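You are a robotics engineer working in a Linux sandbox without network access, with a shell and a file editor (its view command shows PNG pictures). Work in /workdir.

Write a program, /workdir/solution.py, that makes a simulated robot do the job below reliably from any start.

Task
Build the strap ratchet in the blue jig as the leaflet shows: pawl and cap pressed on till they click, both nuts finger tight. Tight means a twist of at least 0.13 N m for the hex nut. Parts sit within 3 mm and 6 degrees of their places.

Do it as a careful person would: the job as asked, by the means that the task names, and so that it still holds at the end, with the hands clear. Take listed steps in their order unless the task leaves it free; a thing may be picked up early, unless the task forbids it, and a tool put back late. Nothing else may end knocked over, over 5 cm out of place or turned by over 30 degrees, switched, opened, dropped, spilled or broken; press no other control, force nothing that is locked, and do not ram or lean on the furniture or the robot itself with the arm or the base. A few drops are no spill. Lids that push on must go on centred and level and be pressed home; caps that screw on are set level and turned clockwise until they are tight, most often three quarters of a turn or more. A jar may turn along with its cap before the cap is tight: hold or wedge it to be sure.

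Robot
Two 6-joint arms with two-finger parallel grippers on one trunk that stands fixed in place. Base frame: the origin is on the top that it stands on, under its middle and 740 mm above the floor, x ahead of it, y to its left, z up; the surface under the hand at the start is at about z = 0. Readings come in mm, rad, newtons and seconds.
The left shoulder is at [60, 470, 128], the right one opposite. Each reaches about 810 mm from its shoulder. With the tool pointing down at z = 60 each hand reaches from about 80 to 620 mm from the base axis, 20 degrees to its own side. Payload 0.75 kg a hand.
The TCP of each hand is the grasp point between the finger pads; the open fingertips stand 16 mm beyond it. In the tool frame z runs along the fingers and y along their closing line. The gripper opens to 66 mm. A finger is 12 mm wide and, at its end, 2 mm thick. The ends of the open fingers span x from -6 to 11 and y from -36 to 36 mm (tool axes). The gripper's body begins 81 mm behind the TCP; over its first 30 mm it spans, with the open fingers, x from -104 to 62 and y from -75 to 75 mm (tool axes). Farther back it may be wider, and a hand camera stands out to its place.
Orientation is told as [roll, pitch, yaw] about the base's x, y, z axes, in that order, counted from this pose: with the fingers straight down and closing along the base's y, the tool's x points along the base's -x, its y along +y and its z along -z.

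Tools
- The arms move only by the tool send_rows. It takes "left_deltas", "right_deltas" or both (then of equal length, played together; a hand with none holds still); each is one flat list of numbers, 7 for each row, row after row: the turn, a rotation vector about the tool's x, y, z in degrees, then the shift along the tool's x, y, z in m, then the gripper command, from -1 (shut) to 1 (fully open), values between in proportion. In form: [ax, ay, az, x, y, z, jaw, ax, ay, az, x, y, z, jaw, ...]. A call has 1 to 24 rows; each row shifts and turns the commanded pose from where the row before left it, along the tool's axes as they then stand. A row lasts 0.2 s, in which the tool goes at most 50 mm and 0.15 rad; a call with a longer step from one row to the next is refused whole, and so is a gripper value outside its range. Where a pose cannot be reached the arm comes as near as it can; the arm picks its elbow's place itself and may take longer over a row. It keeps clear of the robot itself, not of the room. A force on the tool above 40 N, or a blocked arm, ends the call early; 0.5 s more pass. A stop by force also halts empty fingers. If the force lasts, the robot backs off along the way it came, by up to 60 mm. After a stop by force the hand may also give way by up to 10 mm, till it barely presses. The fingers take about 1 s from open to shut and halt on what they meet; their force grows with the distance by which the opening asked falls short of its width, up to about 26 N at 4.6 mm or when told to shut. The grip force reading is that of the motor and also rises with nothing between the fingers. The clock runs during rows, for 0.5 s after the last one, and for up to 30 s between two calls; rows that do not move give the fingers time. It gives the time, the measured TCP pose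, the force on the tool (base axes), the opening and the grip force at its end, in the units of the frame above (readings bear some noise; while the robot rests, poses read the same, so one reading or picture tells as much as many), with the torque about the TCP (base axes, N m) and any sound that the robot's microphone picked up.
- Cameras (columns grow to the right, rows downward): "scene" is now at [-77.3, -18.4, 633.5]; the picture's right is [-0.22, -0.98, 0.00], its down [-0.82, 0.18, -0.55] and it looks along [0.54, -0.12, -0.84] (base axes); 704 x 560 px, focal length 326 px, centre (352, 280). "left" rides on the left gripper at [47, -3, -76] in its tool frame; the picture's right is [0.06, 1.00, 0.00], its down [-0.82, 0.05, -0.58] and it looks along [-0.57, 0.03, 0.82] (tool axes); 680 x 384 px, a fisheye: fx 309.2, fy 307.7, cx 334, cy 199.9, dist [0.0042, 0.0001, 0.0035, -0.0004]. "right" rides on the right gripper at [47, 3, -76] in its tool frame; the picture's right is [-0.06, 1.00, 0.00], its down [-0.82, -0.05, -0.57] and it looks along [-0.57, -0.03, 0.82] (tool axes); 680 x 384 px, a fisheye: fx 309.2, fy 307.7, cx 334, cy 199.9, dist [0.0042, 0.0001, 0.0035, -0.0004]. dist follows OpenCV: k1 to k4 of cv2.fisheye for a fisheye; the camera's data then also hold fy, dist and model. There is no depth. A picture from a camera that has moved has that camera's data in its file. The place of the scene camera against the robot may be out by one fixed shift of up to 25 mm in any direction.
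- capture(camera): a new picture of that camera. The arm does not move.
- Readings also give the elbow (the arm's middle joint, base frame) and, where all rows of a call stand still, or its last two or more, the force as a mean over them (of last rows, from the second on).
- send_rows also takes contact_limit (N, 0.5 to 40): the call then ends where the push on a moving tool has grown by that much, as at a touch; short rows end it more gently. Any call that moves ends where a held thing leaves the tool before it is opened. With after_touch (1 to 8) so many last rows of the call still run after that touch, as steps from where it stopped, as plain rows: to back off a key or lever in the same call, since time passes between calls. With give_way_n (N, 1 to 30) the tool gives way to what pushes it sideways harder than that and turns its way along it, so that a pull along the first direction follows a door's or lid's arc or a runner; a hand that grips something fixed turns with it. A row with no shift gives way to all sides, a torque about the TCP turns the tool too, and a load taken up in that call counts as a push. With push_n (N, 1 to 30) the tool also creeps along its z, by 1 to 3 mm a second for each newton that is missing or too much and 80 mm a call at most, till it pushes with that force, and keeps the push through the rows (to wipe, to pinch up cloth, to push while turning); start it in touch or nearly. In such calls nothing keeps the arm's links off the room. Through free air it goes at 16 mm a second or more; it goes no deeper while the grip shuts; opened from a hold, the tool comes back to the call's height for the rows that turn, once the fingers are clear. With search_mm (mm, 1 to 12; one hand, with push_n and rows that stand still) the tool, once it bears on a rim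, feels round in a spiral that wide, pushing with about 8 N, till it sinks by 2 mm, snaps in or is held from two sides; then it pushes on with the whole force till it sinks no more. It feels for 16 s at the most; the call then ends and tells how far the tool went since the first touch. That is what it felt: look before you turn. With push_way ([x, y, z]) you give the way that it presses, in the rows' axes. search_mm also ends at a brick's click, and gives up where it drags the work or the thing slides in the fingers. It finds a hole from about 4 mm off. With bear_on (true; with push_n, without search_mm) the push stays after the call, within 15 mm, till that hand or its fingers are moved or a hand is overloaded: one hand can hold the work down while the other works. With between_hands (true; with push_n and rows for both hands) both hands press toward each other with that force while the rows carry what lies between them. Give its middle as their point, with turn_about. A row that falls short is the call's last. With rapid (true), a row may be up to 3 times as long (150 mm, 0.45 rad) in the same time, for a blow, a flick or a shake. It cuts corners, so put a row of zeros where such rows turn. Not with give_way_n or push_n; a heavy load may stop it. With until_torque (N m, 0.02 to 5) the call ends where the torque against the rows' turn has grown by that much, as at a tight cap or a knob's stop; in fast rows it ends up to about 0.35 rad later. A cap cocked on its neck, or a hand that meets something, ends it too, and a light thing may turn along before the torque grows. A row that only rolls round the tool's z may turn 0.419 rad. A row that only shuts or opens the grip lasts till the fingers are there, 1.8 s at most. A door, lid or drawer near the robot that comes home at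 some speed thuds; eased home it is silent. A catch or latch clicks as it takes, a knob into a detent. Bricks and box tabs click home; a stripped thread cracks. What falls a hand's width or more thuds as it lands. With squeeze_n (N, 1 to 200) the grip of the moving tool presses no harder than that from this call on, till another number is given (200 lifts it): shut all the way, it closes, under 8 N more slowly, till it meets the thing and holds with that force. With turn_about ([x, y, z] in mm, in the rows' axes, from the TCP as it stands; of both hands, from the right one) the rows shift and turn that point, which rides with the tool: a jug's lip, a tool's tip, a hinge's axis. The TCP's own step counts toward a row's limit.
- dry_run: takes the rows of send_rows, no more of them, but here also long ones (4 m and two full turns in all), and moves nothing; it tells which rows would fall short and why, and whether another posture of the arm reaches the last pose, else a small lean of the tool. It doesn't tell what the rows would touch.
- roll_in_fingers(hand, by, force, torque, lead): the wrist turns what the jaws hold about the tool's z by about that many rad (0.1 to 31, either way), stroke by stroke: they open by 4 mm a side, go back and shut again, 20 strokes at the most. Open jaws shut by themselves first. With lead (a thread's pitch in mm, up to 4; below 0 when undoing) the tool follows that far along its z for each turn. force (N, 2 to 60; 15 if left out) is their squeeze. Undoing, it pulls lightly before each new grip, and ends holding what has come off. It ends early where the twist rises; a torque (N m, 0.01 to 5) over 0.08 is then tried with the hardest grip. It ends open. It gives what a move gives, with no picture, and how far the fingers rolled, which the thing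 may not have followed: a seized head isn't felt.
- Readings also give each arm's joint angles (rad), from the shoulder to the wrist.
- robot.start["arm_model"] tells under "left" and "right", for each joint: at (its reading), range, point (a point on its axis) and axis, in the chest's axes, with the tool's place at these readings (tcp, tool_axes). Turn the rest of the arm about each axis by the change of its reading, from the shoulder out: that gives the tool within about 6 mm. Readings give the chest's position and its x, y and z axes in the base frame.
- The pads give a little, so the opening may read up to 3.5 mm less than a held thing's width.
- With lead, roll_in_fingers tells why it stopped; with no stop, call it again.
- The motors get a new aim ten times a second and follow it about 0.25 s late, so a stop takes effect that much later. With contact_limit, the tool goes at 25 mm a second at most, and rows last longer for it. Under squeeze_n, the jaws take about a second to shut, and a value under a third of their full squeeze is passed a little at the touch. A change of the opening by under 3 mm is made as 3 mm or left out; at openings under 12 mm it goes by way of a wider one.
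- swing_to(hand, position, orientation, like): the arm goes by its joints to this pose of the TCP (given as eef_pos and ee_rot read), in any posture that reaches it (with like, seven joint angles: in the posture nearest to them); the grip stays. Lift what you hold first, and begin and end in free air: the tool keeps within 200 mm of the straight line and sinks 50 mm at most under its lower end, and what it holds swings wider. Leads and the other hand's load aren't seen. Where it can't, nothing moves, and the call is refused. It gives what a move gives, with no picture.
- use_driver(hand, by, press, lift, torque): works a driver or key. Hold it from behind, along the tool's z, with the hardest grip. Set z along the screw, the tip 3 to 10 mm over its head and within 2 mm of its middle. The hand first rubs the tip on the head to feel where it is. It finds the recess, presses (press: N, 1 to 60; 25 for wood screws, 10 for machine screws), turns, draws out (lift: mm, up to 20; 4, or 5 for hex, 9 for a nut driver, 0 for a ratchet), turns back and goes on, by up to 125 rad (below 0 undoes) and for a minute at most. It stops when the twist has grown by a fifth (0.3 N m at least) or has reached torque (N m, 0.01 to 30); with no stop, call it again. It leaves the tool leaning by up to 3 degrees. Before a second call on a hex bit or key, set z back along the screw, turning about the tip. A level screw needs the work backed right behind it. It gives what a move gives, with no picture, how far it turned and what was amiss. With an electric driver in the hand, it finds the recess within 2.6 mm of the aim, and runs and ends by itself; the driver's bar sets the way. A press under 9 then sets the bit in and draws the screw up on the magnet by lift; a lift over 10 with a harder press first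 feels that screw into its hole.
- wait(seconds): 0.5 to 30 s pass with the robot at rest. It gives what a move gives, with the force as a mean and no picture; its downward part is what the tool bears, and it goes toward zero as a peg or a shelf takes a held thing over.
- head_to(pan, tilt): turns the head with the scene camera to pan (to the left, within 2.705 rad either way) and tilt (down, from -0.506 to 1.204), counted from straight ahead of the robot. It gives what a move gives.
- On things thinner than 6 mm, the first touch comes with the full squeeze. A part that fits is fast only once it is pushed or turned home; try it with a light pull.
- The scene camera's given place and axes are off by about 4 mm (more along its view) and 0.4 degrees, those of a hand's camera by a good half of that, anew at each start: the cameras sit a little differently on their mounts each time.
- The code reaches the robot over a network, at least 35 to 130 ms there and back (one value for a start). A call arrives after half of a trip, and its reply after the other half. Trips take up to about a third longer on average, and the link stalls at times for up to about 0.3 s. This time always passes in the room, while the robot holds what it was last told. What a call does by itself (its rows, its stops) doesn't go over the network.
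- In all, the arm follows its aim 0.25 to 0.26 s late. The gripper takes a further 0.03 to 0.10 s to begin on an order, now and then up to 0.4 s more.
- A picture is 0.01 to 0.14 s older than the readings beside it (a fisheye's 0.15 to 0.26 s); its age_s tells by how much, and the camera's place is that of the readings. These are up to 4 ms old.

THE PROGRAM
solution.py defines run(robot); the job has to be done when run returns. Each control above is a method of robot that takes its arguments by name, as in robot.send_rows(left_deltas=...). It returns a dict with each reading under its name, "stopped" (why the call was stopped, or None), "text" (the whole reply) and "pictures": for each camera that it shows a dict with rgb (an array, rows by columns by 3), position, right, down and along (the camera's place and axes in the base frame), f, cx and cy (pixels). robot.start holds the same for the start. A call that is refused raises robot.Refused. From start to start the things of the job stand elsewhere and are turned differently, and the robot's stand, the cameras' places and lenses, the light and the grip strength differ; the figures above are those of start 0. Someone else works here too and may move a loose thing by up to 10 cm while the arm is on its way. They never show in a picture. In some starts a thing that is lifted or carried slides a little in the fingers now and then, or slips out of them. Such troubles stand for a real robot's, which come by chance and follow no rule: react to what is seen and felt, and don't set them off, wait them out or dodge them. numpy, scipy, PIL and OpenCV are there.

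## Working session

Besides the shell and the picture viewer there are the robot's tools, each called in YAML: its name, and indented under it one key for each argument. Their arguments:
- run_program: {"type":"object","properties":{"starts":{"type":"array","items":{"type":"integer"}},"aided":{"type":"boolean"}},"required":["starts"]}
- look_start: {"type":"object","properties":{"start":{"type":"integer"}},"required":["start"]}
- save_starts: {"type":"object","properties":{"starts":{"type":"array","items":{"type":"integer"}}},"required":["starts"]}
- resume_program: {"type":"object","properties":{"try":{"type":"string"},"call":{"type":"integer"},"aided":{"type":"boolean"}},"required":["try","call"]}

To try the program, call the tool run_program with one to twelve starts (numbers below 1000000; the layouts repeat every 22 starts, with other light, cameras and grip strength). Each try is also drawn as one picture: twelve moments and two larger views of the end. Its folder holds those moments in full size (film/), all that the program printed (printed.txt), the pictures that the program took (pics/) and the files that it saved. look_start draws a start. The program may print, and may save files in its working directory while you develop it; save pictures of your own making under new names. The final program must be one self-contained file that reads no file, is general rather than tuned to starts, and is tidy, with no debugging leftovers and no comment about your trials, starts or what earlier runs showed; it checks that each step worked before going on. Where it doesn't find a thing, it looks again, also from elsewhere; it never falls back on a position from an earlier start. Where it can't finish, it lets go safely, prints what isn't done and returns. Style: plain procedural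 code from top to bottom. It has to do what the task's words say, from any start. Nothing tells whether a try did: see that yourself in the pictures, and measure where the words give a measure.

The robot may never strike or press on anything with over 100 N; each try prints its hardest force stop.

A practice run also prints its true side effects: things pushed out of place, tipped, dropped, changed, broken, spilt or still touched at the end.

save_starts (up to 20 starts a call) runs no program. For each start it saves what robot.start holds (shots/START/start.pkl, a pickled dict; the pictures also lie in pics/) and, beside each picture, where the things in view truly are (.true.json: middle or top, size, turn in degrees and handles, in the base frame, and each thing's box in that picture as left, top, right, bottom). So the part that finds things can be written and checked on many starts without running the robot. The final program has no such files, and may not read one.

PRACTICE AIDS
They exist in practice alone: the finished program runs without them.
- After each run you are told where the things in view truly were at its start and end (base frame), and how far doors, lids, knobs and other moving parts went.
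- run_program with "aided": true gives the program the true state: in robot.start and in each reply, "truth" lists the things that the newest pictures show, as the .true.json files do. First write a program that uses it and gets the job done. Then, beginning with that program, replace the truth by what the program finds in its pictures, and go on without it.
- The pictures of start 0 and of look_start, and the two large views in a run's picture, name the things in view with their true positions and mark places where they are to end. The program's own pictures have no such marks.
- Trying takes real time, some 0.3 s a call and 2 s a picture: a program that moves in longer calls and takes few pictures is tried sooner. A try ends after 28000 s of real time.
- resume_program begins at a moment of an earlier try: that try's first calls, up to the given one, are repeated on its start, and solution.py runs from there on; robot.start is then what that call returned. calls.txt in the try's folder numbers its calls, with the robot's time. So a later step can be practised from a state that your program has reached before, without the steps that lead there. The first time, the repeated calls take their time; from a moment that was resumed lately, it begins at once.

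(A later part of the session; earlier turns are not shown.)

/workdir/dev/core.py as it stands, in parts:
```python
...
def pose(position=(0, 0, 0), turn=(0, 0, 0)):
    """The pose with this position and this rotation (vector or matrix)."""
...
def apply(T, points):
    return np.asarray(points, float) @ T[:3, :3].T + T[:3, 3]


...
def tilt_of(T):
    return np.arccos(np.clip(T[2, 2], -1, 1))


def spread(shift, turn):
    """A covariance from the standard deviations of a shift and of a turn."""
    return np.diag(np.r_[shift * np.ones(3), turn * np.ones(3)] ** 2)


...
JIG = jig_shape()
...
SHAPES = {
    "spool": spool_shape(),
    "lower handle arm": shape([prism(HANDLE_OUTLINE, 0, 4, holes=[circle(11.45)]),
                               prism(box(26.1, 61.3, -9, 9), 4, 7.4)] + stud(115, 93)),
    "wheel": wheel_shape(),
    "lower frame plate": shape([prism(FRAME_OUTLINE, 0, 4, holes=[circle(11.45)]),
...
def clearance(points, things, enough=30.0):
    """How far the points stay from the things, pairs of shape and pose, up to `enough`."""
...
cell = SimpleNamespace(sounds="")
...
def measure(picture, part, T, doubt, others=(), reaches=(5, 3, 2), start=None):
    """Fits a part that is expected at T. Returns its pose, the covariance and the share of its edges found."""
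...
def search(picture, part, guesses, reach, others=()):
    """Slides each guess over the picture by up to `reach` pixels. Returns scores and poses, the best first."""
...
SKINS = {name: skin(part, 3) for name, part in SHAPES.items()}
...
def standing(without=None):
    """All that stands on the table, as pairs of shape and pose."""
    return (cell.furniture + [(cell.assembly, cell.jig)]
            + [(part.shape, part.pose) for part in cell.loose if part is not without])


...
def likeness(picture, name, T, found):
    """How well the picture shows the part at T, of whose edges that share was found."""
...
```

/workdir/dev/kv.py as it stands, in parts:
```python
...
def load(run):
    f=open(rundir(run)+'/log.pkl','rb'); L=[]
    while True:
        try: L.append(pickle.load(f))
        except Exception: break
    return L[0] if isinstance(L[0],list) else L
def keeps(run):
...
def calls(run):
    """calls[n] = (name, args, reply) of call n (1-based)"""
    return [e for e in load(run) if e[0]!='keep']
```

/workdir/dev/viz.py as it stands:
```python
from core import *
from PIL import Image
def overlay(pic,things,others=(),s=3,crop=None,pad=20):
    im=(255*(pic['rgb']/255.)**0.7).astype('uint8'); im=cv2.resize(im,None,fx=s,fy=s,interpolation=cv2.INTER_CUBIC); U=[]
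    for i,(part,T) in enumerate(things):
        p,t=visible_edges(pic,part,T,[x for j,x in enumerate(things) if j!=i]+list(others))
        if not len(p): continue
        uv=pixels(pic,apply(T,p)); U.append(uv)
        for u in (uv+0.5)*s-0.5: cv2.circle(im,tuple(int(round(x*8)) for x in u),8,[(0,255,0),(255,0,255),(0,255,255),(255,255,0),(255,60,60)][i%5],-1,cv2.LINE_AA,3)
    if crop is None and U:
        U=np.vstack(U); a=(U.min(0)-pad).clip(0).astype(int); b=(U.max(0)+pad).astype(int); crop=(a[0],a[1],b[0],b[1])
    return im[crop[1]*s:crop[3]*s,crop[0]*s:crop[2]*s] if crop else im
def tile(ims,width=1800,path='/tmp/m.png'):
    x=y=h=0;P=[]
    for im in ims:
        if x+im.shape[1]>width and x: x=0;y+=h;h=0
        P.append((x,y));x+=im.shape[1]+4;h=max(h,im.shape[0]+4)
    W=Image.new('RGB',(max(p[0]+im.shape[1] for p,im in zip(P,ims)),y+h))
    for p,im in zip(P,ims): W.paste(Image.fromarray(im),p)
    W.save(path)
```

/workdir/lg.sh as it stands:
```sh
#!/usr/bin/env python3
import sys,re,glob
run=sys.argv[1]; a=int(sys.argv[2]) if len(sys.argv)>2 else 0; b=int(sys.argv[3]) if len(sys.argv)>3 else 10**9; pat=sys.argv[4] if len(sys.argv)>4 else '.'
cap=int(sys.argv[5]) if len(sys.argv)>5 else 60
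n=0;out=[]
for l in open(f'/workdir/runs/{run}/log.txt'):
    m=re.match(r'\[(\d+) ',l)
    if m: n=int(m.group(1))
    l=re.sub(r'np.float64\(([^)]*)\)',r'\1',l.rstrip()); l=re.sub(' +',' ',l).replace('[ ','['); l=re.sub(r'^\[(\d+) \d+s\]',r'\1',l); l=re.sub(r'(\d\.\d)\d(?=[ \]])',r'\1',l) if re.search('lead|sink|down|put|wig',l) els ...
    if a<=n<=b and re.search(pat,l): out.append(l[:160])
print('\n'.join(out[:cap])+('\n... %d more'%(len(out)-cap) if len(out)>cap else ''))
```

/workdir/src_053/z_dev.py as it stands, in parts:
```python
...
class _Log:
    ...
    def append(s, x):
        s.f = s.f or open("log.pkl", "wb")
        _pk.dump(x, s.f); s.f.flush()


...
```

View /tmp/m.png

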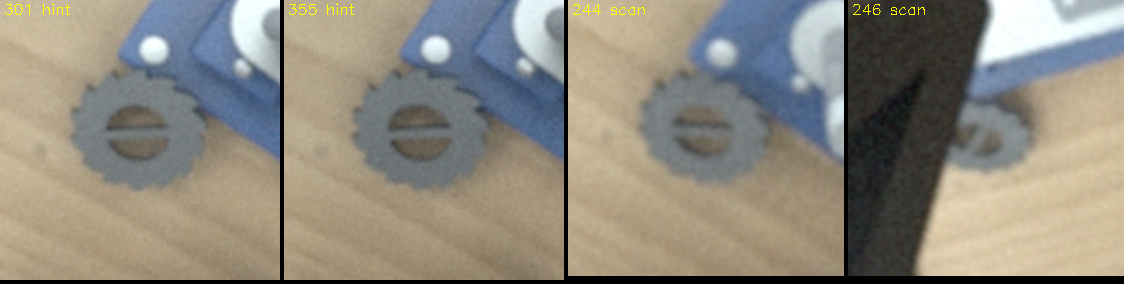

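```bash
cd /workdir; ./lg.sh 053_start62 340 372 '=====|lead|put|held f|again|sink|wiggle' 24 | cut -c1-150; cd dev; cat > stat7.py <<'EOF'
import glob,re,sys,collections
P=collections.defaultdict(collections.Counter); bad=collections.defaultdict(list)
for d in sorted(sum((glob.glob('/workdir/runs/%s_*'%r) for r in sys.argv[1:]),[])):
    name=None;last=None
    for l in open(d+'/log.txt'):
        m=re.search(r'===== (.*?) stops \d (\w)',l)
        if m or 'checkpoint built' in l:
            if last is not None:
                P[name][last]+=1
                if last>0 and 'upper' in name: bad[name].append(d[-10:].replace('_start','/')+hand+str(last))
            last=None
            if m: name,hand=m.group(1),m.group(2)
        m=re.search(r'\] put (\d)',l)
        if m: last=int(m.group(1))
for n in P: print('%-18s'%n,sorted(P[n].items()),' '.join(bad[n]))
EOF
python3 stat7.py 045 046 047 053; cat > t_w1.py <<'EOF'
from kv import *
import core
core.say=print
run='053_start52'
d=pickle.load(open(f'/workdir/runs/{run}/ck_built2.pkl','rb')); cell.__dict__.update(d['cell'].__dict__)
cell.loose=[q for q in cell.loose if not(q.name=='wheel' and q.pose[1,3]>-400)]
part=SHAPES['wheel']
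for p in keeps(run):
    if p['tag']=='hint' and p['n']>250:
        for flip in (0,1):
            G=[pose((409,-229,9),(a,b,0))@pose(turn=c*Z)@pose(turn=flip*np.pi*X)@pose(-2*Z) for a in (-.3,0,.3) for b in (-.3,0,.3) for c in np.arange(36)*np.pi/36]
            F=[measure(p,part,U,spread(8,0.15),standing(),(6,4,2)) for _,U in search(p,part,G,24,standing())[:8]]
            T,_,f=max(F,key=lambda x:x[2]); print(p['n'],flip,'%.2f'%f,'tilt %.0f'%(57.3*tilt_of(T)),apply(T,2*Z),T[:3,2],'like %.2f'%likeness(p,'wheel',T,f),'clear %.1f'%clearance(apply(T, SKINS['wheel']), [(JIG, cell.jig)], 0))
EOF
python3 t_w1.py
```

```text
347 held found 0.99 [-0.09 0.2 0.78 0.08 0.33 0.29] w 36.2 rounds 0
349 held found 0.99 [-0.04 0.04 0.18 -0.08 -0.13 0.06] w 36.2 rounds 0
351 held found 0.99 [-0.05 0. 0.07 0.08 -0.08 -0.05] w 36.2 rounds 0
352 lead 25 [0.5 0.5 22.6 1.0 -0.4 -0.0] pull [-0.5 -3.2 8.1]
353 lead 25 [0.4 0.5 20.5 1.1 -0.6 -0.1] pull [-0.1 -3.6 10.3]
354 lead 18 [-0.7 -0.9 19.1 1.0 -0.4 0.2] pull [-0.7 -3. 7.2]
355 lead 17 [-0.4 -0.3 16.3 1.2 -0.5 0.1] pull [-0.9 -2.6 7.6]
356 lead 14 [-0.3 -0.0 15.2 1.4 -0.7 0.1] pull [-0.8 -2.3 6.3]
357 lead 13 [-0.3 0.2 13.9 1.2 -0.7 -0.1] pull [-0.6 -2.1 5.3]
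358 lead 11 [0.3 1.1 8.8 1.6 -1.3 -0.2] pull [0.3 -2.4 7.7]
359 held found 0.96 [0.61 -0.01 1.18 -0.05 -9.31 -0.16] w 36.2 rounds 1
360 held found 0.95 [0.01 -0. 0.01 -0.06 0.05 0.02] w 36.2 rounds 0
360 put 0 [1.2 0.0 16.0 1.5 7.9 0.4 ] pull [0.3 -2.4 7.7]
362 held found 0.98 [0.19 -0.01 0.04 0.03 -1.24 -0.02] w 36.2 rounds 0
363 again [2.75 -1.24 26.15 0.22 -0.6 0.08] pull [-1.1 -2.9 9.2]
364 lead 25 [1.1 -0.2 23.4 0.6 -0.4 0.0] pull [-1.3 -4. 10.5]
365 lead 25 [0.8 0.1 23.2 0.6 -0.4 0.0] pull [-1.2 -4.7 11.1]
366 lead 25 [-0.0 -0.0 22.2 0.6 -0.4 0.0] pull [-1.2 -4.6 12.4]
367 lead 20 [-2.1 1.5 22.3 0.9 0.1 -0.3] pull [0.1 -2.8 8.5]
368 lead 20 [-1.2 0.5 20.7 0.8 -0.1 -0.0] pull [0.6 -1.7 8. ]
370 lead 15 [-0.0 -0.0 16.6 0.8 -0.7 0.1 ] pull [-0.9 -2.6 8.8]
372 lead 11 [0.5 0.5 10.8 1.5 -1.2 -0.1] pull [-1. -3.9 11.6]
spool              [(0, 49), (1, 1)] 
lower handle arm   [(0, 25), (1, 21), (2, 2)] 
wheel              [(0, 85), (1, 1)] 
lower frame plate  [(0, 45)] 
grip               [(0, 38), (1, 3)] 
sleeve             [(0, 39), (1, 2)] 
upper frame plate  [(0, 29), (1, 8), (2, 2), (3, 1)] 45/45l3 45/50l1 46/14l1 47/50l1 047/8l1 047/9l1 53/56l1 53/57l1 53/58l2 53/61l1 53/62l2
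upper handle arm   [(0, 31), (1, 5)] 45/40r1 45/47l1 047/3l1 53/54l1 53/60l1
cap                [(0, 34), (1, 1), (2, 1), (5, 35)] 
pawl               [(0, 35), (1, 2)] 
nut                [(0, 58), (1, 7), (2, 2), (3, 1)] 
301 0 0.62 tilt 16 [ 406.09 -232.68    9.9 ] [0.27 0.02 0.96] like 0.62 clear 0.0
301 1 0.93 tilt 164 [ 406.15 -232.63    9.65] [-0.28 -0.01 -0.96] like 0.93 clear 0.0
355 0 0.60 tilt 17 [ 405.83 -233.03   11.47] [ 0.29 -0.02  0.96] like 0.60 clear 0.0
355 1 0.94 tilt 163 [ 406.03 -232.97   10.4 ] [-0.29  0.01 -0.96] like 0.94 clear 0.0
```

```bash
cd /workdir/runs; grep -H -A1 "left the tool" 0[345]*/log.txt | grep TROUBLE | sed -E 's/\/log.txt-\[([0-9]+) [0-9]+s\] TROUBLE the/ \1/; s/ slipped.*//' | tr '\n' ';'; echo; cd ..; ./lg.sh 053_start54 330 368 '=====|TROUBLE|held' | cut -c1-170; cd dev; python3 - <<'EOF'
from kv import *
C=calls('053_start54')
for n in (355,356,357,358,359):
    c=C[n]; r=c[2]; print(n,c[0],len(c[1].get('right_deltas',[]))//7,r['right_eef_pos'],r['right_force'],np.array(r['right_joint angles']),r['right_width'])
print(np.array(C[358][1]['right_deltas']).reshape(-1,7)[:4]*[1,1,1,1000,1000,1000,1])
print(np.array(C[357][1]['right_deltas']).reshape(-1,7)[:4]*[1,1,1,1000,1000,1000,1])
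EOF
```

```text
037_start2 110 spool;039_start5 183 wheel;041_start22 591 wheel;041_start22 1105 wheel;044_start35 443 pawl;045_start44 231 wheel;047_start11 431 upper frame plate;053_start59 438 upper handle arm;053_start61 218 lower frame plate;
334 held found 0.99 [0.1 0.02 -0.1 -0.04 -0.76 -0.15] w 33.6 rounds 0
344 ===== grip stops 1 right from [366. -191. 15.] tilt 90 lean 57 turn -180 to [195. -175. 0.] [1.11 0.96 1.19 0.05 1.99 0.05]
356 held found 0.82 [0.36 -0.19 -1.08 -0.12 0.11 -0.47] w 26.3 rounds 0
358 TROUBLE the right arm was stopped on its way
365 held found 0.84 [0.03 -0.07 0.01 0.2 0.13 -0.15] w 26.3 rounds 0
355 send_rows 6 [369.6, -187.4, 57.6] [-0.3, 1.4, -8.1] [ 0.51  0.21  0.    2.    0.72  0.79 -1.57] 26.3Traceback (most recent call last):
  File "<stdin>", line 4, in <module>
KeyError: 'right_eef_pos'
```

```bash
cd /workdir && ls && wc -l src/*.py && cat mk.sh
```

```text
dev
last.sh
lg.sh
mk.sh
pics
runs
shots
solution.py
src
src_040
src_041
src_044
src_045
src_047
src_053
start0
trials
   335 src/a_geom.py
   128 src/b_parts.py
   285 src/c_arm.py
   206 src/d_look.py
   314 src/e_find.py
   188 src/f_plan.py
   218 src/g_hand.py
   388 src/h_steps.py
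    23 src/i_run.py
    73 src/z_dev.py
  2158 total
#!/bin/bash
# usage: mk.sh trialfile  -> dev build
cd /workdir/src; cat [a-y]_*.py > /workdir/dev/core.py; cat [a-y]_*.py z_dev.py "$1" > /workdir/solution.py; python3 -c "import ast;ast.parse(open('/workdir/solution.py').read())"
```

```bash
cd /workdir && cat src/h_steps.py src/i_run.py
```

```text
# ---------------------------------------------------------------- the assembly

# The leaflet's steps: the part, the earlier step whose part it goes on (None: the jig), its place on that, the turns
# that are as good, and how far above its place it first meets its seat.
STEPS = (
    ("spool", None, flat(0, 0, 14, 0), HALF_TURNS, 9.5),
    ("lower handle arm", 0, flat(0, 0, 24, 0), (0,), 88),
    ("wheel", 0, flat(0, 0, 28, 0), HALF_TURNS, 84),
    ("lower frame plate", 0, flat(0, 0, 32, np.pi), (0,), 80),
    ("grip", 1, flat(115, 0, 28, 0), ANY_TURN, 89),
    ("sleeve", 3, flat(-100, 0, 36, 0), ANY_TURN, 72),
    ("upper frame plate", 3, flat(0, 0, 90, np.pi), (0,), 22),
    ("wheel", 0, flat(0, 0, 94, 0), HALF_TURNS, 18),
    ("upper handle arm", 1, flat(0, 0, 98, 0), (0,), 19),
    ("cap", 0, flat(0, 0, 103.5, 0), ANY_TURN, 8.5),
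    ("pawl", 6, flat(-55, 4, 94, 0.025), (0,), 10),
    ("nut", 1, flat(115, 0, 102, 0), ANY_TURN, 15),
    ("nut", 3, flat(-100, 0, 94, 0), ANY_TURN, 14),
)
# How far above its place a part may rest before it is pressed or screwed home.
PROUD = {"spool": 3.5, "grip": 4, "sleeve": 4, "cap": 4, "pawl": 4.5, "nut": 13.3}
TIP = 0.1
THREAD_PITCH, THREAD_START = 1.75, 13.0


def find_missing():
    """Looks for the parts that are still needed and whose places are not known."""
    names = [step[0] for step in STEPS[len(cell.built):]]
    for part in cell.loose:
        names.remove(part.name)
    if names:
        seek(names, cell.spot)


def seat(place, mate):
    """The place, shifted as the part that it is on has been seen to sit. A plate also turns with the one under it."""
    if mate is None:
        return place
    name, _, planned, _, _ = STEPS[mate]
    off = cell.built[mate][1] @ inv(planned)
    if name == "spool":
        return moved(place, off[:3, 3] * [1, 1, 0])
    return levelled(off) @ place


def see_jig(picture, key, others=()):
    """The jig's pose in this picture: as it shows, and made level about the point `key` in the jig's axes. The jig is
    screwed down, so where it is mostly hidden it is taken to be where it was measured."""
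    T, _, found = measure(picture, cell.assembly, cell.jig, restate(spread(1.5, 0.005), pose(key)), others, (6, 4, 2))
    T = T if found > 0.45 else cell.jig
    J = moved(levelled(T), apply(T, key) - apply(levelled(T), key))
    say("  jig found %.2f" % found, six(inv(cell.jig) @ J) * DEG); keep("jig", picture, T=T, shape=cell.assembly)  #D
    return T, J


def see_seat(arm, place, mate, entry):
    """Measures the held part and its seat in a new picture. Returns where the part belongs."""
    picture = look(arm)
    if not see_held(arm, picture):
        raise Trouble(f"the {arm.held.name} does not show in the fingers")
    held = [(arm.held.shape, held_pose(arm))]
    jig = see_jig(picture, apply(place, entry * Z), held)[1]
    if mate is not None:
        part, T = cell.built[mate]
        others = held + [(JIG, jig)] + [(other, jig @ U) for other, U in cell.built if U is not T]
        doubt = spread([0.6, 0.6, 0.3], [0.002, 0.002, 0.008])
        fit, covariance, found = measure(picture, part, jig @ T, doubt, others, (4, 2))
        say("  mate found %.2f" % found, six(inv(jig @ T) @ fit) * DEG)  #D
        if found > 0.5:
            cell.built[mate] = part, flat(*(inv(jig) @ fit)[:2, 3], T[2, 3], yaw_of(inv(jig) @ fit))
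    return jig @ seat(place, mate)


def line_up(arm, target, up):
    """Brings the held part to `up` above its target, and right over it."""
    off = six(inv(moved(target, up * Z)) @ held_pose(arm))
    if size(off[:2]) > 4.5 or size(off[3:5]) > 0.025 or not -1.5 < off[2] < 16:
        come_to(arm, moved(target, (up + 8) * Z) @ inv(arm.grasp))
        status(arm, target, "   again")  #D
    for count in range(6):
        off = six(inv(target) @ held_pose(arm))
        if off[2] < up + 1.2 and size(off[:2]) < 0.55 + 0.1 * count and abs(off[5]) < 0.015:
            break
        lead(arm, target, max(up, off[2] - 6))


def enter(arm, target, entry, feel=False):
    """Lowers the held part past the rim of its seat, feeling round where it bears on it or, with feel, all the way.
    Returns whether it is in."""
    name = arm.held.name
    inside = THREAD_START if name == "nut" else entry - (9 if "upper" in name else 3)
    for _ in range(8):
        if above(arm, target) < inside or lag(arm) > 2.5:
            break
        if feel and above(arm, target) < entry:
            wiggle(arm, 2.0)
        lead(arm, target, above(arm, target) - 2.5)
    for radius in (2.0, 3.2, 0):
        if above(arm, target) < max(entry - 1.2, inside) and sink(arm, target, inside, 2, 2):
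            return True
        if radius:
            shift(arm, min(lag(arm) - 3, 1) * Z, rest=0)
            wiggle(arm, radius)
            status(arm, target, "   wiggle")  #D
    return False


def tip_in(arm, target, entry):
    """Sets the spool's flange into its close socket: aslant, near side first. Returns whether it is in."""
    inward = unit((arm.shoulder - cell.jig[:3, 3]) * [1, 1, 0])
    aslant = about(target[:3, 3], TIP * np.cross(Z, inward)) @ target
    line_up(arm, moved(aslant, -1.5 * inward), entry + 3)
    for _ in range(4):
        if above(arm, target) > entry + 0.7 and lag(arm) < 1.5:
            lead(arm, moved(aslant, -1.5 * inward), max(above(arm, target) - 2, entry - 0.3))
    lead(arm, moved(aslant, 0.6 * inward), entry)
    if not enter(arm, moved(aslant, 0.6 * inward), entry):
        return False
    ends = [joints(arm, T) for T in (goal(arm), about(held_pose(arm)[:3, 3], -TIP * np.cross(Z, inward)) @ goal(arm))]
    return send(arm, [forward(arm, q) for q in np.linspace(*ends, 5)])


def work_free(arm, target):
    """Takes the load off a part that has caught on its way down, turns it right, centres it and moves it round a
    little. Returns whether it has farther to go."""
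    back = about(held_pose(arm)[:3, 3], yaw_of(inv(held_pose(arm)) @ target) * Z)
    move(arm, moved(back @ goal(arm), lag(arm) * Z))
    if above(arm, target) < PROUD.get(arm.held.name, 2):
        return False
    for _ in range(2):
        lead(arm, target, above(arm, target) + 1)
    shift(arm, (lag(arm) - 3) * Z)
    wiggle(arm, 2.5)
    return True


def underside(arm):
    """The corners of the held part's underside, the highest last."""
    corners = arm.held.shape["corners"]
    corners = apply(held_pose(arm), corners[corners[:, 2] < 0.1])
    return corners[corners[:, 2].argsort()]


def all_in(arm, target, entry):
    """Whether no end of the held part has stayed behind on the rim of its seat."""
    return underside(arm)[-1, 2] - target[2, 3] < entry - 5 and tilt_of(held_pose(arm)) < 0.08


def level_off(arm):
    """Raises the low end of a plate that has tipped on its seat. Lifted aslant it would bind and take the rest along."""
    back = about(underside(arm)[-1], turn_of(levelled(held_pose(arm)) @ inv(held_pose(arm))))
    follow(arm, straight(tool(arm), back @ tool(arm), 4))
    see_held(arm, look(arm))


def put(arm, place, mate, entry):
    """Lowers the held part onto its seat. Where it catches, it is measured, lifted and tried again a little aside.
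    Returns where the part belongs."""
    name, overhang = arm.held.name, GRASPS[arm.held.name][0][0]
    inward = unit((arm.shoulder - cell.jig[:3, 3]) * [1, 1, 0])
    T = moved(cell.jig @ seat(place, mate), (entry + 13) * Z)
    T = about(T[:3, 3], TIP * np.cross(Z, inward) * (name == "spool")) @ T
    hover(arm, T)
    if not holds_well(arm) or name == "nut" and tilt_of(arm.grasp) < np.pi - 0.09:
        raise Trouble(f"the {name} has slid in the fingers")
    come_to(arm, T @ inv(arm.grasp))
    target = see_seat(arm, place, mate, entry)
    for attempt in range(6):
        aside = moved(target, 1.0 * (attempt > 1) * np.array([np.cos(2.2 * attempt), np.sin(2.2 * attempt), 0]))
        if name == "spool":
            entered = tip_in(arm, aside, entry)
        elif attempt and all_in(arm, target, entry):
            entered = work_free(arm, target)
        else:
            line_up(arm, aside, entry + 3)
            entered = enter(arm, aside, entry, attempt > 0)
            if entered and overhang:
                entered = holds_well(arm, 0.06) and ("lower" in name or all_in(arm, target, entry))
        if entered and name != "nut" and sink(arm, target, 12, 25):
            sink(arm, target, 2.2 if name in ("cap", "pawl") else 0.3, 4, 3.5 + attempt)
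        target = see_seat(arm, place, mate, max(above(arm, target), 0))
        status(arm, target, "put %d" % attempt)  #D
        off = inv(target) @ held_pose(arm)
        down = apply(off, overhang * X)[2] < PROUD.get(name, 2) + 0.35 * attempt and size(off[:2, 3]) < 4
        if down and tilt_of(off) < 0.12 and (abs(yaw_of(off)) < 0.06 or name != "pawl"):
            return target
        if overhang and tilt_of(off) > 0.08:
            level_off(arm)
    raise Trouble(f"the {name} does not go onto its seat")


def see_built(picture, name, place, entry):
    """The pose in the jig's axes in which the picture shows the part on its seat, home or not; or None."""
    part = SHAPES[name]
    jig = see_jig(picture, place[:3, 3], [(part, cell.jig @ place)])[0]
    turns = np.arange(-13, 13) * 0.12 if name in ("spool", "pawl") else (0, 0.12, -0.12, 0.35, -0.35)
    guesses = [jig @ place @ pose(z * Z, a * Z) for z in np.arange(0, entry + 2, 3.0) for a in turns]
    guesses = [jig @ place] + [T for _, T in search(picture, part, guesses, 8, [(cell.assembly, jig)])[:3]]
    doubt = spread([1.2, 1.2, 2], [0.01, 0.01, 0.08])
    fits = [measure(picture, part, T, doubt, [(cell.assembly, jig)], (6, 4, 2)) for T in guesses]
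    T, _, found = max(fits, key=lambda fit: fit[2] + 0.05 * (fit is fits[0]))
    say("built", name, np.array([fit[2] for fit in fits]), six(inv(jig @ place) @ T) * DEG); keep("built " + name, picture, T=T, name=name)  #D
    say("   paint", paint_shows(picture, name, T, [(cell.assembly, jig)]))  #D
    if "upper" in name or "lower" in name:
        shows = found > 0.78
    else:
        shows = found > 0.75 or found > 0.56 and paint_shows(picture, name, T, [(cell.assembly, jig)])
    return levelled(inv(jig) @ T) if shows else None


def press_home(arm, post, top):
    """Presses on the point `top` with the shut fingertips, harder and harder, till it clicks."""
    point = np.array([PAD_X, 0, TIP_Z])
    T, arm.jaw = moved(post, top - apply(post, point)), 0
    set_jaw(arm, 0, rest=0)
    come_to(arm, moved(T, 6 * Z))
    home_in(arm, moved(T, 1.5 * Z), point)
    for force in (12, 19, 26, 30):
        if "snap" not in cell.sounds:
            down = [float(value) for value in -goal(arm)[2, :3]]
            take_in(robot.send_rows(**rows_for(arm, arm.aim, [arm.aim] * 7), push_n=force, push_way=down))
            arm.unsure = True
            say("  push", force, apply(tool(arm), point) - top, arm.force, cell.sounds)  #D
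    rise(arm, 70)


def roll(arm, by, down=0.0, step=0.3, axis=0.0, **options):
    """Turns the tool clockwise, as seen from above, and lowers it meanwhile. Returns whether it got there."""
    start, shares = goal(arm), np.linspace(0, 1, int(abs(by) / step) + 2)[1:]
    return send(arm, [moved(start, -down * k * Z) @ about(axis * X, by * k * Z) for k in shares], **options)


def see_nut(arm, nut, seat_height):
    """The pose of the nut on its stud, turned as nearly like the tool as its six sides allow. Far down the thread it
    hardly shows against the steel under it, but it cannot have come off."""
    picture, yaw = look(arm), yaw_of(tool(arm) @ pose(turn=DOWN))
    doubt = spread([1, 1, 1.5], [0.02, 0.02, 0.15])
    fits = [measure(picture, SHAPES["nut"], flat(*nut[:3, 3] + z * Z, yaw + a), doubt, [(cell.assembly, cell.jig)],
                    (7, 5, 3, 2)) for z in (0, 2) for a in (0, 0.35, -0.35)]
    T, _, found = max(fits, key=lambda fit: fit[2])
    say("   nut %.2f" % found, T[:3, 3] - nut[:3, 3], "to tool", apply(inv(tool(arm)) @ T, 6 * Z), "yaw %.0f" % (57.3 * wrap(yaw_of(T) - yaw, np.pi / 3))); keep("nut", picture, T=T, name="nut")  #D
    if found < 0.45 and nut[2, 3] > seat_height + 8:
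        raise Trouble("the nut is not on its stud")
    T = T if found > 0.45 else nut
    cell.threaded = inv(cell.jig) @ T if T[2, 3] < seat_height + 8 else None
    return flat(*T[:3, 3], yaw + wrap(yaw_of(T) - yaw, np.pi / 3))


def grip_nut(arm, nut, pad):
    """Shuts the open fingers on the nut's flats, with the nut's axis `pad` beside the tool's."""
    T, point = nut @ grasp_pose((0, 0, 7), 5, 0, 0, pad), np.array([pad, 0, TIP_Z])
    off = six(inv(T) @ tool(arm))
    if size(off[:2]) > 6 or size(off[3:5]) > 0.04 or not -6 < off[2] < 3:
        come_to(arm, moved(T, 3 * Z))
    elif abs(off[5]) > 0.05:
        roll(arm, -off[5], rest=1)
    home_in(arm, moved(T, 0.5 * Z), point)
    set_jaw(arm, 0, rest=0)
    if abs(arm.opening - 18) > 2.5:
        raise Trouble("the fingers missed the nut")


def twist(arm):
    return cell.reply[arm.hand + "_wrist_torque"][2]


def stroke(arm, nut, seat_height):
    """Turns the gripped nut as far as the wrist goes, opens the fingers and turns them back. Returns the nut's new
    pose, and whether it has run freely."""
    by, before = 2.6 - joints(arm, arm.aim)[5], joints(arm, arm.told)[5]
    end = max(nut[2, 3] - by * THREAD_PITCH / (2 * np.pi), seat_height)
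    free = roll(arm, by, np.clip(apply(tool(arm), TIP_Z * Z)[2] - end - 5.5, 0, 2), until_torque=0.15)
    turned = joints(arm, arm.told)[5] - before
    nut = moved(levelled(nut), -turned * THREAD_PITCH / (2 * np.pi) * Z) @ pose(turn=-turned * Z)
    say("  stroke", free, "q5 %.2f" % joints(arm, arm.told)[5], "w", arm.opening, "tq", twist(arm), "height %.1f" % (nut[2, 3] - seat_height), "tips %.1f" % (apply(tool(arm), TIP_Z * Z) - nut[:3, 3])[2], "lag %.1f" % lag(arm))  #D
    arm.held, arm.jaw = None, 32
    shift(arm, max(lag(arm) + 5, 0) * Z, rest=3)
    roll(arm, -np.pi / 3 * np.floor((joints(arm, arm.aim)[5] + (2.7 if free else 0.5)) / (np.pi / 3)), step=0.41)
    return see_nut(arm, nut, seat_height), free


def tighten(arm, nut):
    """Turns the seated nut in small steps till the twist has grown well over what is asked, and opens the fingers.
    Returns whether it did grow so."""
    roll(arm, 0.1)
    friction, twists = twist(arm), [0]
    grip_nut(arm, nut, PAD_X)
    while len(twists) < 22 and min(twists[-2:]) < 0.26:
        roll(arm, 0.025 if twists[-1] > 0.08 else 0.06, axis=PAD_X)
        twists.append(twist(arm) - friction)
    say("  tighten friction", friction, np.array(twists), "w", arm.opening)  #D
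    set_jaw(arm, 32)
    return min(twists[-2:]) >= 0.26


def screw_on(arm, nut, seat_height):
    """Runs the nut down its stud, stroke by stroke, and tightens it. Returns its pose."""
    if arm.held:
        shift(arm, (lag(arm) - 2) * Z)
    else:
        arm.jaw, nut = 32, see_nut(arm, nut, seat_height)
        grip_nut(arm, nut, 0)
    for _ in range(16):
        nut, free = stroke(arm, nut, seat_height)
        if not free and nut[2, 3] < seat_height + 4:
            if tighten(arm, nut):
                rise(arm, 45)
                return nut
            nut = see_nut(arm, nut, seat_height)
        grip_nut(arm, nut, 0)
    raise Trouble("the nut does not get tight")


def check_built(arm, picture, name, place, turns, entry):
    """The pose, in the jig's axes, of the part where it is seen to sit on its seat; else None."""
    T = see_built(picture, name, place, entry)
    if T is None:
        picture = look_at(apply(cell.jig @ place, SHAPES[name]["middle"]), 190, arm) or picture
        T = see_built(picture, name, place, entry)
    if T is None:
        return cell.threaded
    off = inv(place) @ T
    square = len(turns) > 2 or abs(wrap(yaw_of(off), 2 * np.pi / len(turns))) < 0.065
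    if off[2, 3] < PROUD.get(name, 2) + 0.5 and (square or "snap" in cell.sounds):
        return T
    say("MISPLACED", name)  #D
    cell.loose.append(SimpleNamespace(name=name, shape=SHAPES[name], pose=cell.jig @ T))
    return None


def do_step(name, mate, place, turns, entry):
    """Works at a step of the leaflet till the part is seen to sit in its place, and is fast where it has to be.
    Returns its turn there."""
    post, troubled, cell.threaded, cell.tried = None, False, None, []
    for _ in range(14):
        try:
            for each in arms.values() if troubled else ():
                if post is not None and (each.held or size((cell.spot - post[:3, 3])[:2]) > 80):
                    post = None
                back_off(each)
            troubled = False
            if post is None:
                seated = cell.jig @ seat(place, mate)
                arm, chosen = fetch(name, [seated @ pose(turn=a * Z) for a in turns], entry + 22)
                post, cell.sounds = chosen @ inv(arm.grasp), ""
                checkpoint("held%d" % len(cell.built))  #D
                target = put(arm, place @ inv(seated) @ chosen, mate, entry)
                post, cell.spot = target @ inv(arm.grasp), tool(arm)[:3, 3]
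                if name == "nut":
                    return yaw_of(inv(cell.jig) @ screw_on(arm, held_pose(arm), target[2, 3]))
                let_go(arm)
                set_jaw(arm, OPEN, rest=0)
                picture = look(arm)
            else:
                top = apply(cell.jig @ place, SHAPES[name]["corners"])[:, 2].max()
                picture = look_from(arm, raised(arm, post, max(post[2, 3] + 45, top + 35)))
            T = check_built(arm, picture, name, seat(place, mate), turns, entry)
            if T is None:
                post = None
            elif name == "nut":
                return yaw_of(inv(cell.jig) @ screw_on(arm, cell.jig @ T, (cell.jig @ place)[2, 3]))
            elif name in ("cap", "pawl") and "snap" not in cell.sounds:
                press_home(arm, post, apply(cell.jig @ T, 13 * Z))
            else:
                return yaw_of(T)
        except Trouble as trouble:
            say("TROUBLE", trouble)  #D
            troubled = True
    raise Trouble(f"the {name} does not get into its place")


def survey():
    """Learns the arms' offsets and finds everything on the table."""
    for arm in arms.values():
        park(arm)
    overview()
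    pictures = []
    for arm in arms.values():
        use(arm)
        pictures += calibrate(arm)
    cell.furniture[-1] = LEAFLET, moved(cell.furniture[-1][1], (cell.jig - cell.jig_guess)[:3, 3] * [1, 1, 0])
    for picture in pictures:
        arm = arms[picture["hand"]]
        picture.update(eye=forward(arm, picture["joints"] + arm.offsets) @ arm.mount, cover=fingers(inv(arm.mount), OPEN))
    list_views(pictures[0])
    seek([step[0] for step in STEPS], pictures=pictures)


def run(machine):
    global robot
    robot = machine
    set_up(robot.start)
    try:
        survey()
        checkpoint("survey")  #D
        for name, mate, place, turns, entry in STEPS:
            turn = do_step(name, mate, place, turns, entry)
            cell.built.append((SHAPES[name], flat(*seat(place, mate)[:3, 3], turn)))
            cell.assembly = joined([(JIG, np.eye(4))] + cell.built)
            checkpoint("built%d" % len(cell.built))  #D
        print("The ratchet is built.")
    except Exception as trouble:
        import traceback; print(traceback.format_exc())  #D
        print(f"Stopped: {trouble}. Not done: " + ", ".join(step[0] for step in STEPS[len(cell.built):]) + ".")
    for arm, action in product(arms.values(), (back_off, lay_down, park)):
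        try:
            action(arm)
        except (Trouble, robot.Refused) as trouble:
            print(f"The {arm.hand} hand may not be clear: {trouble}.")
```

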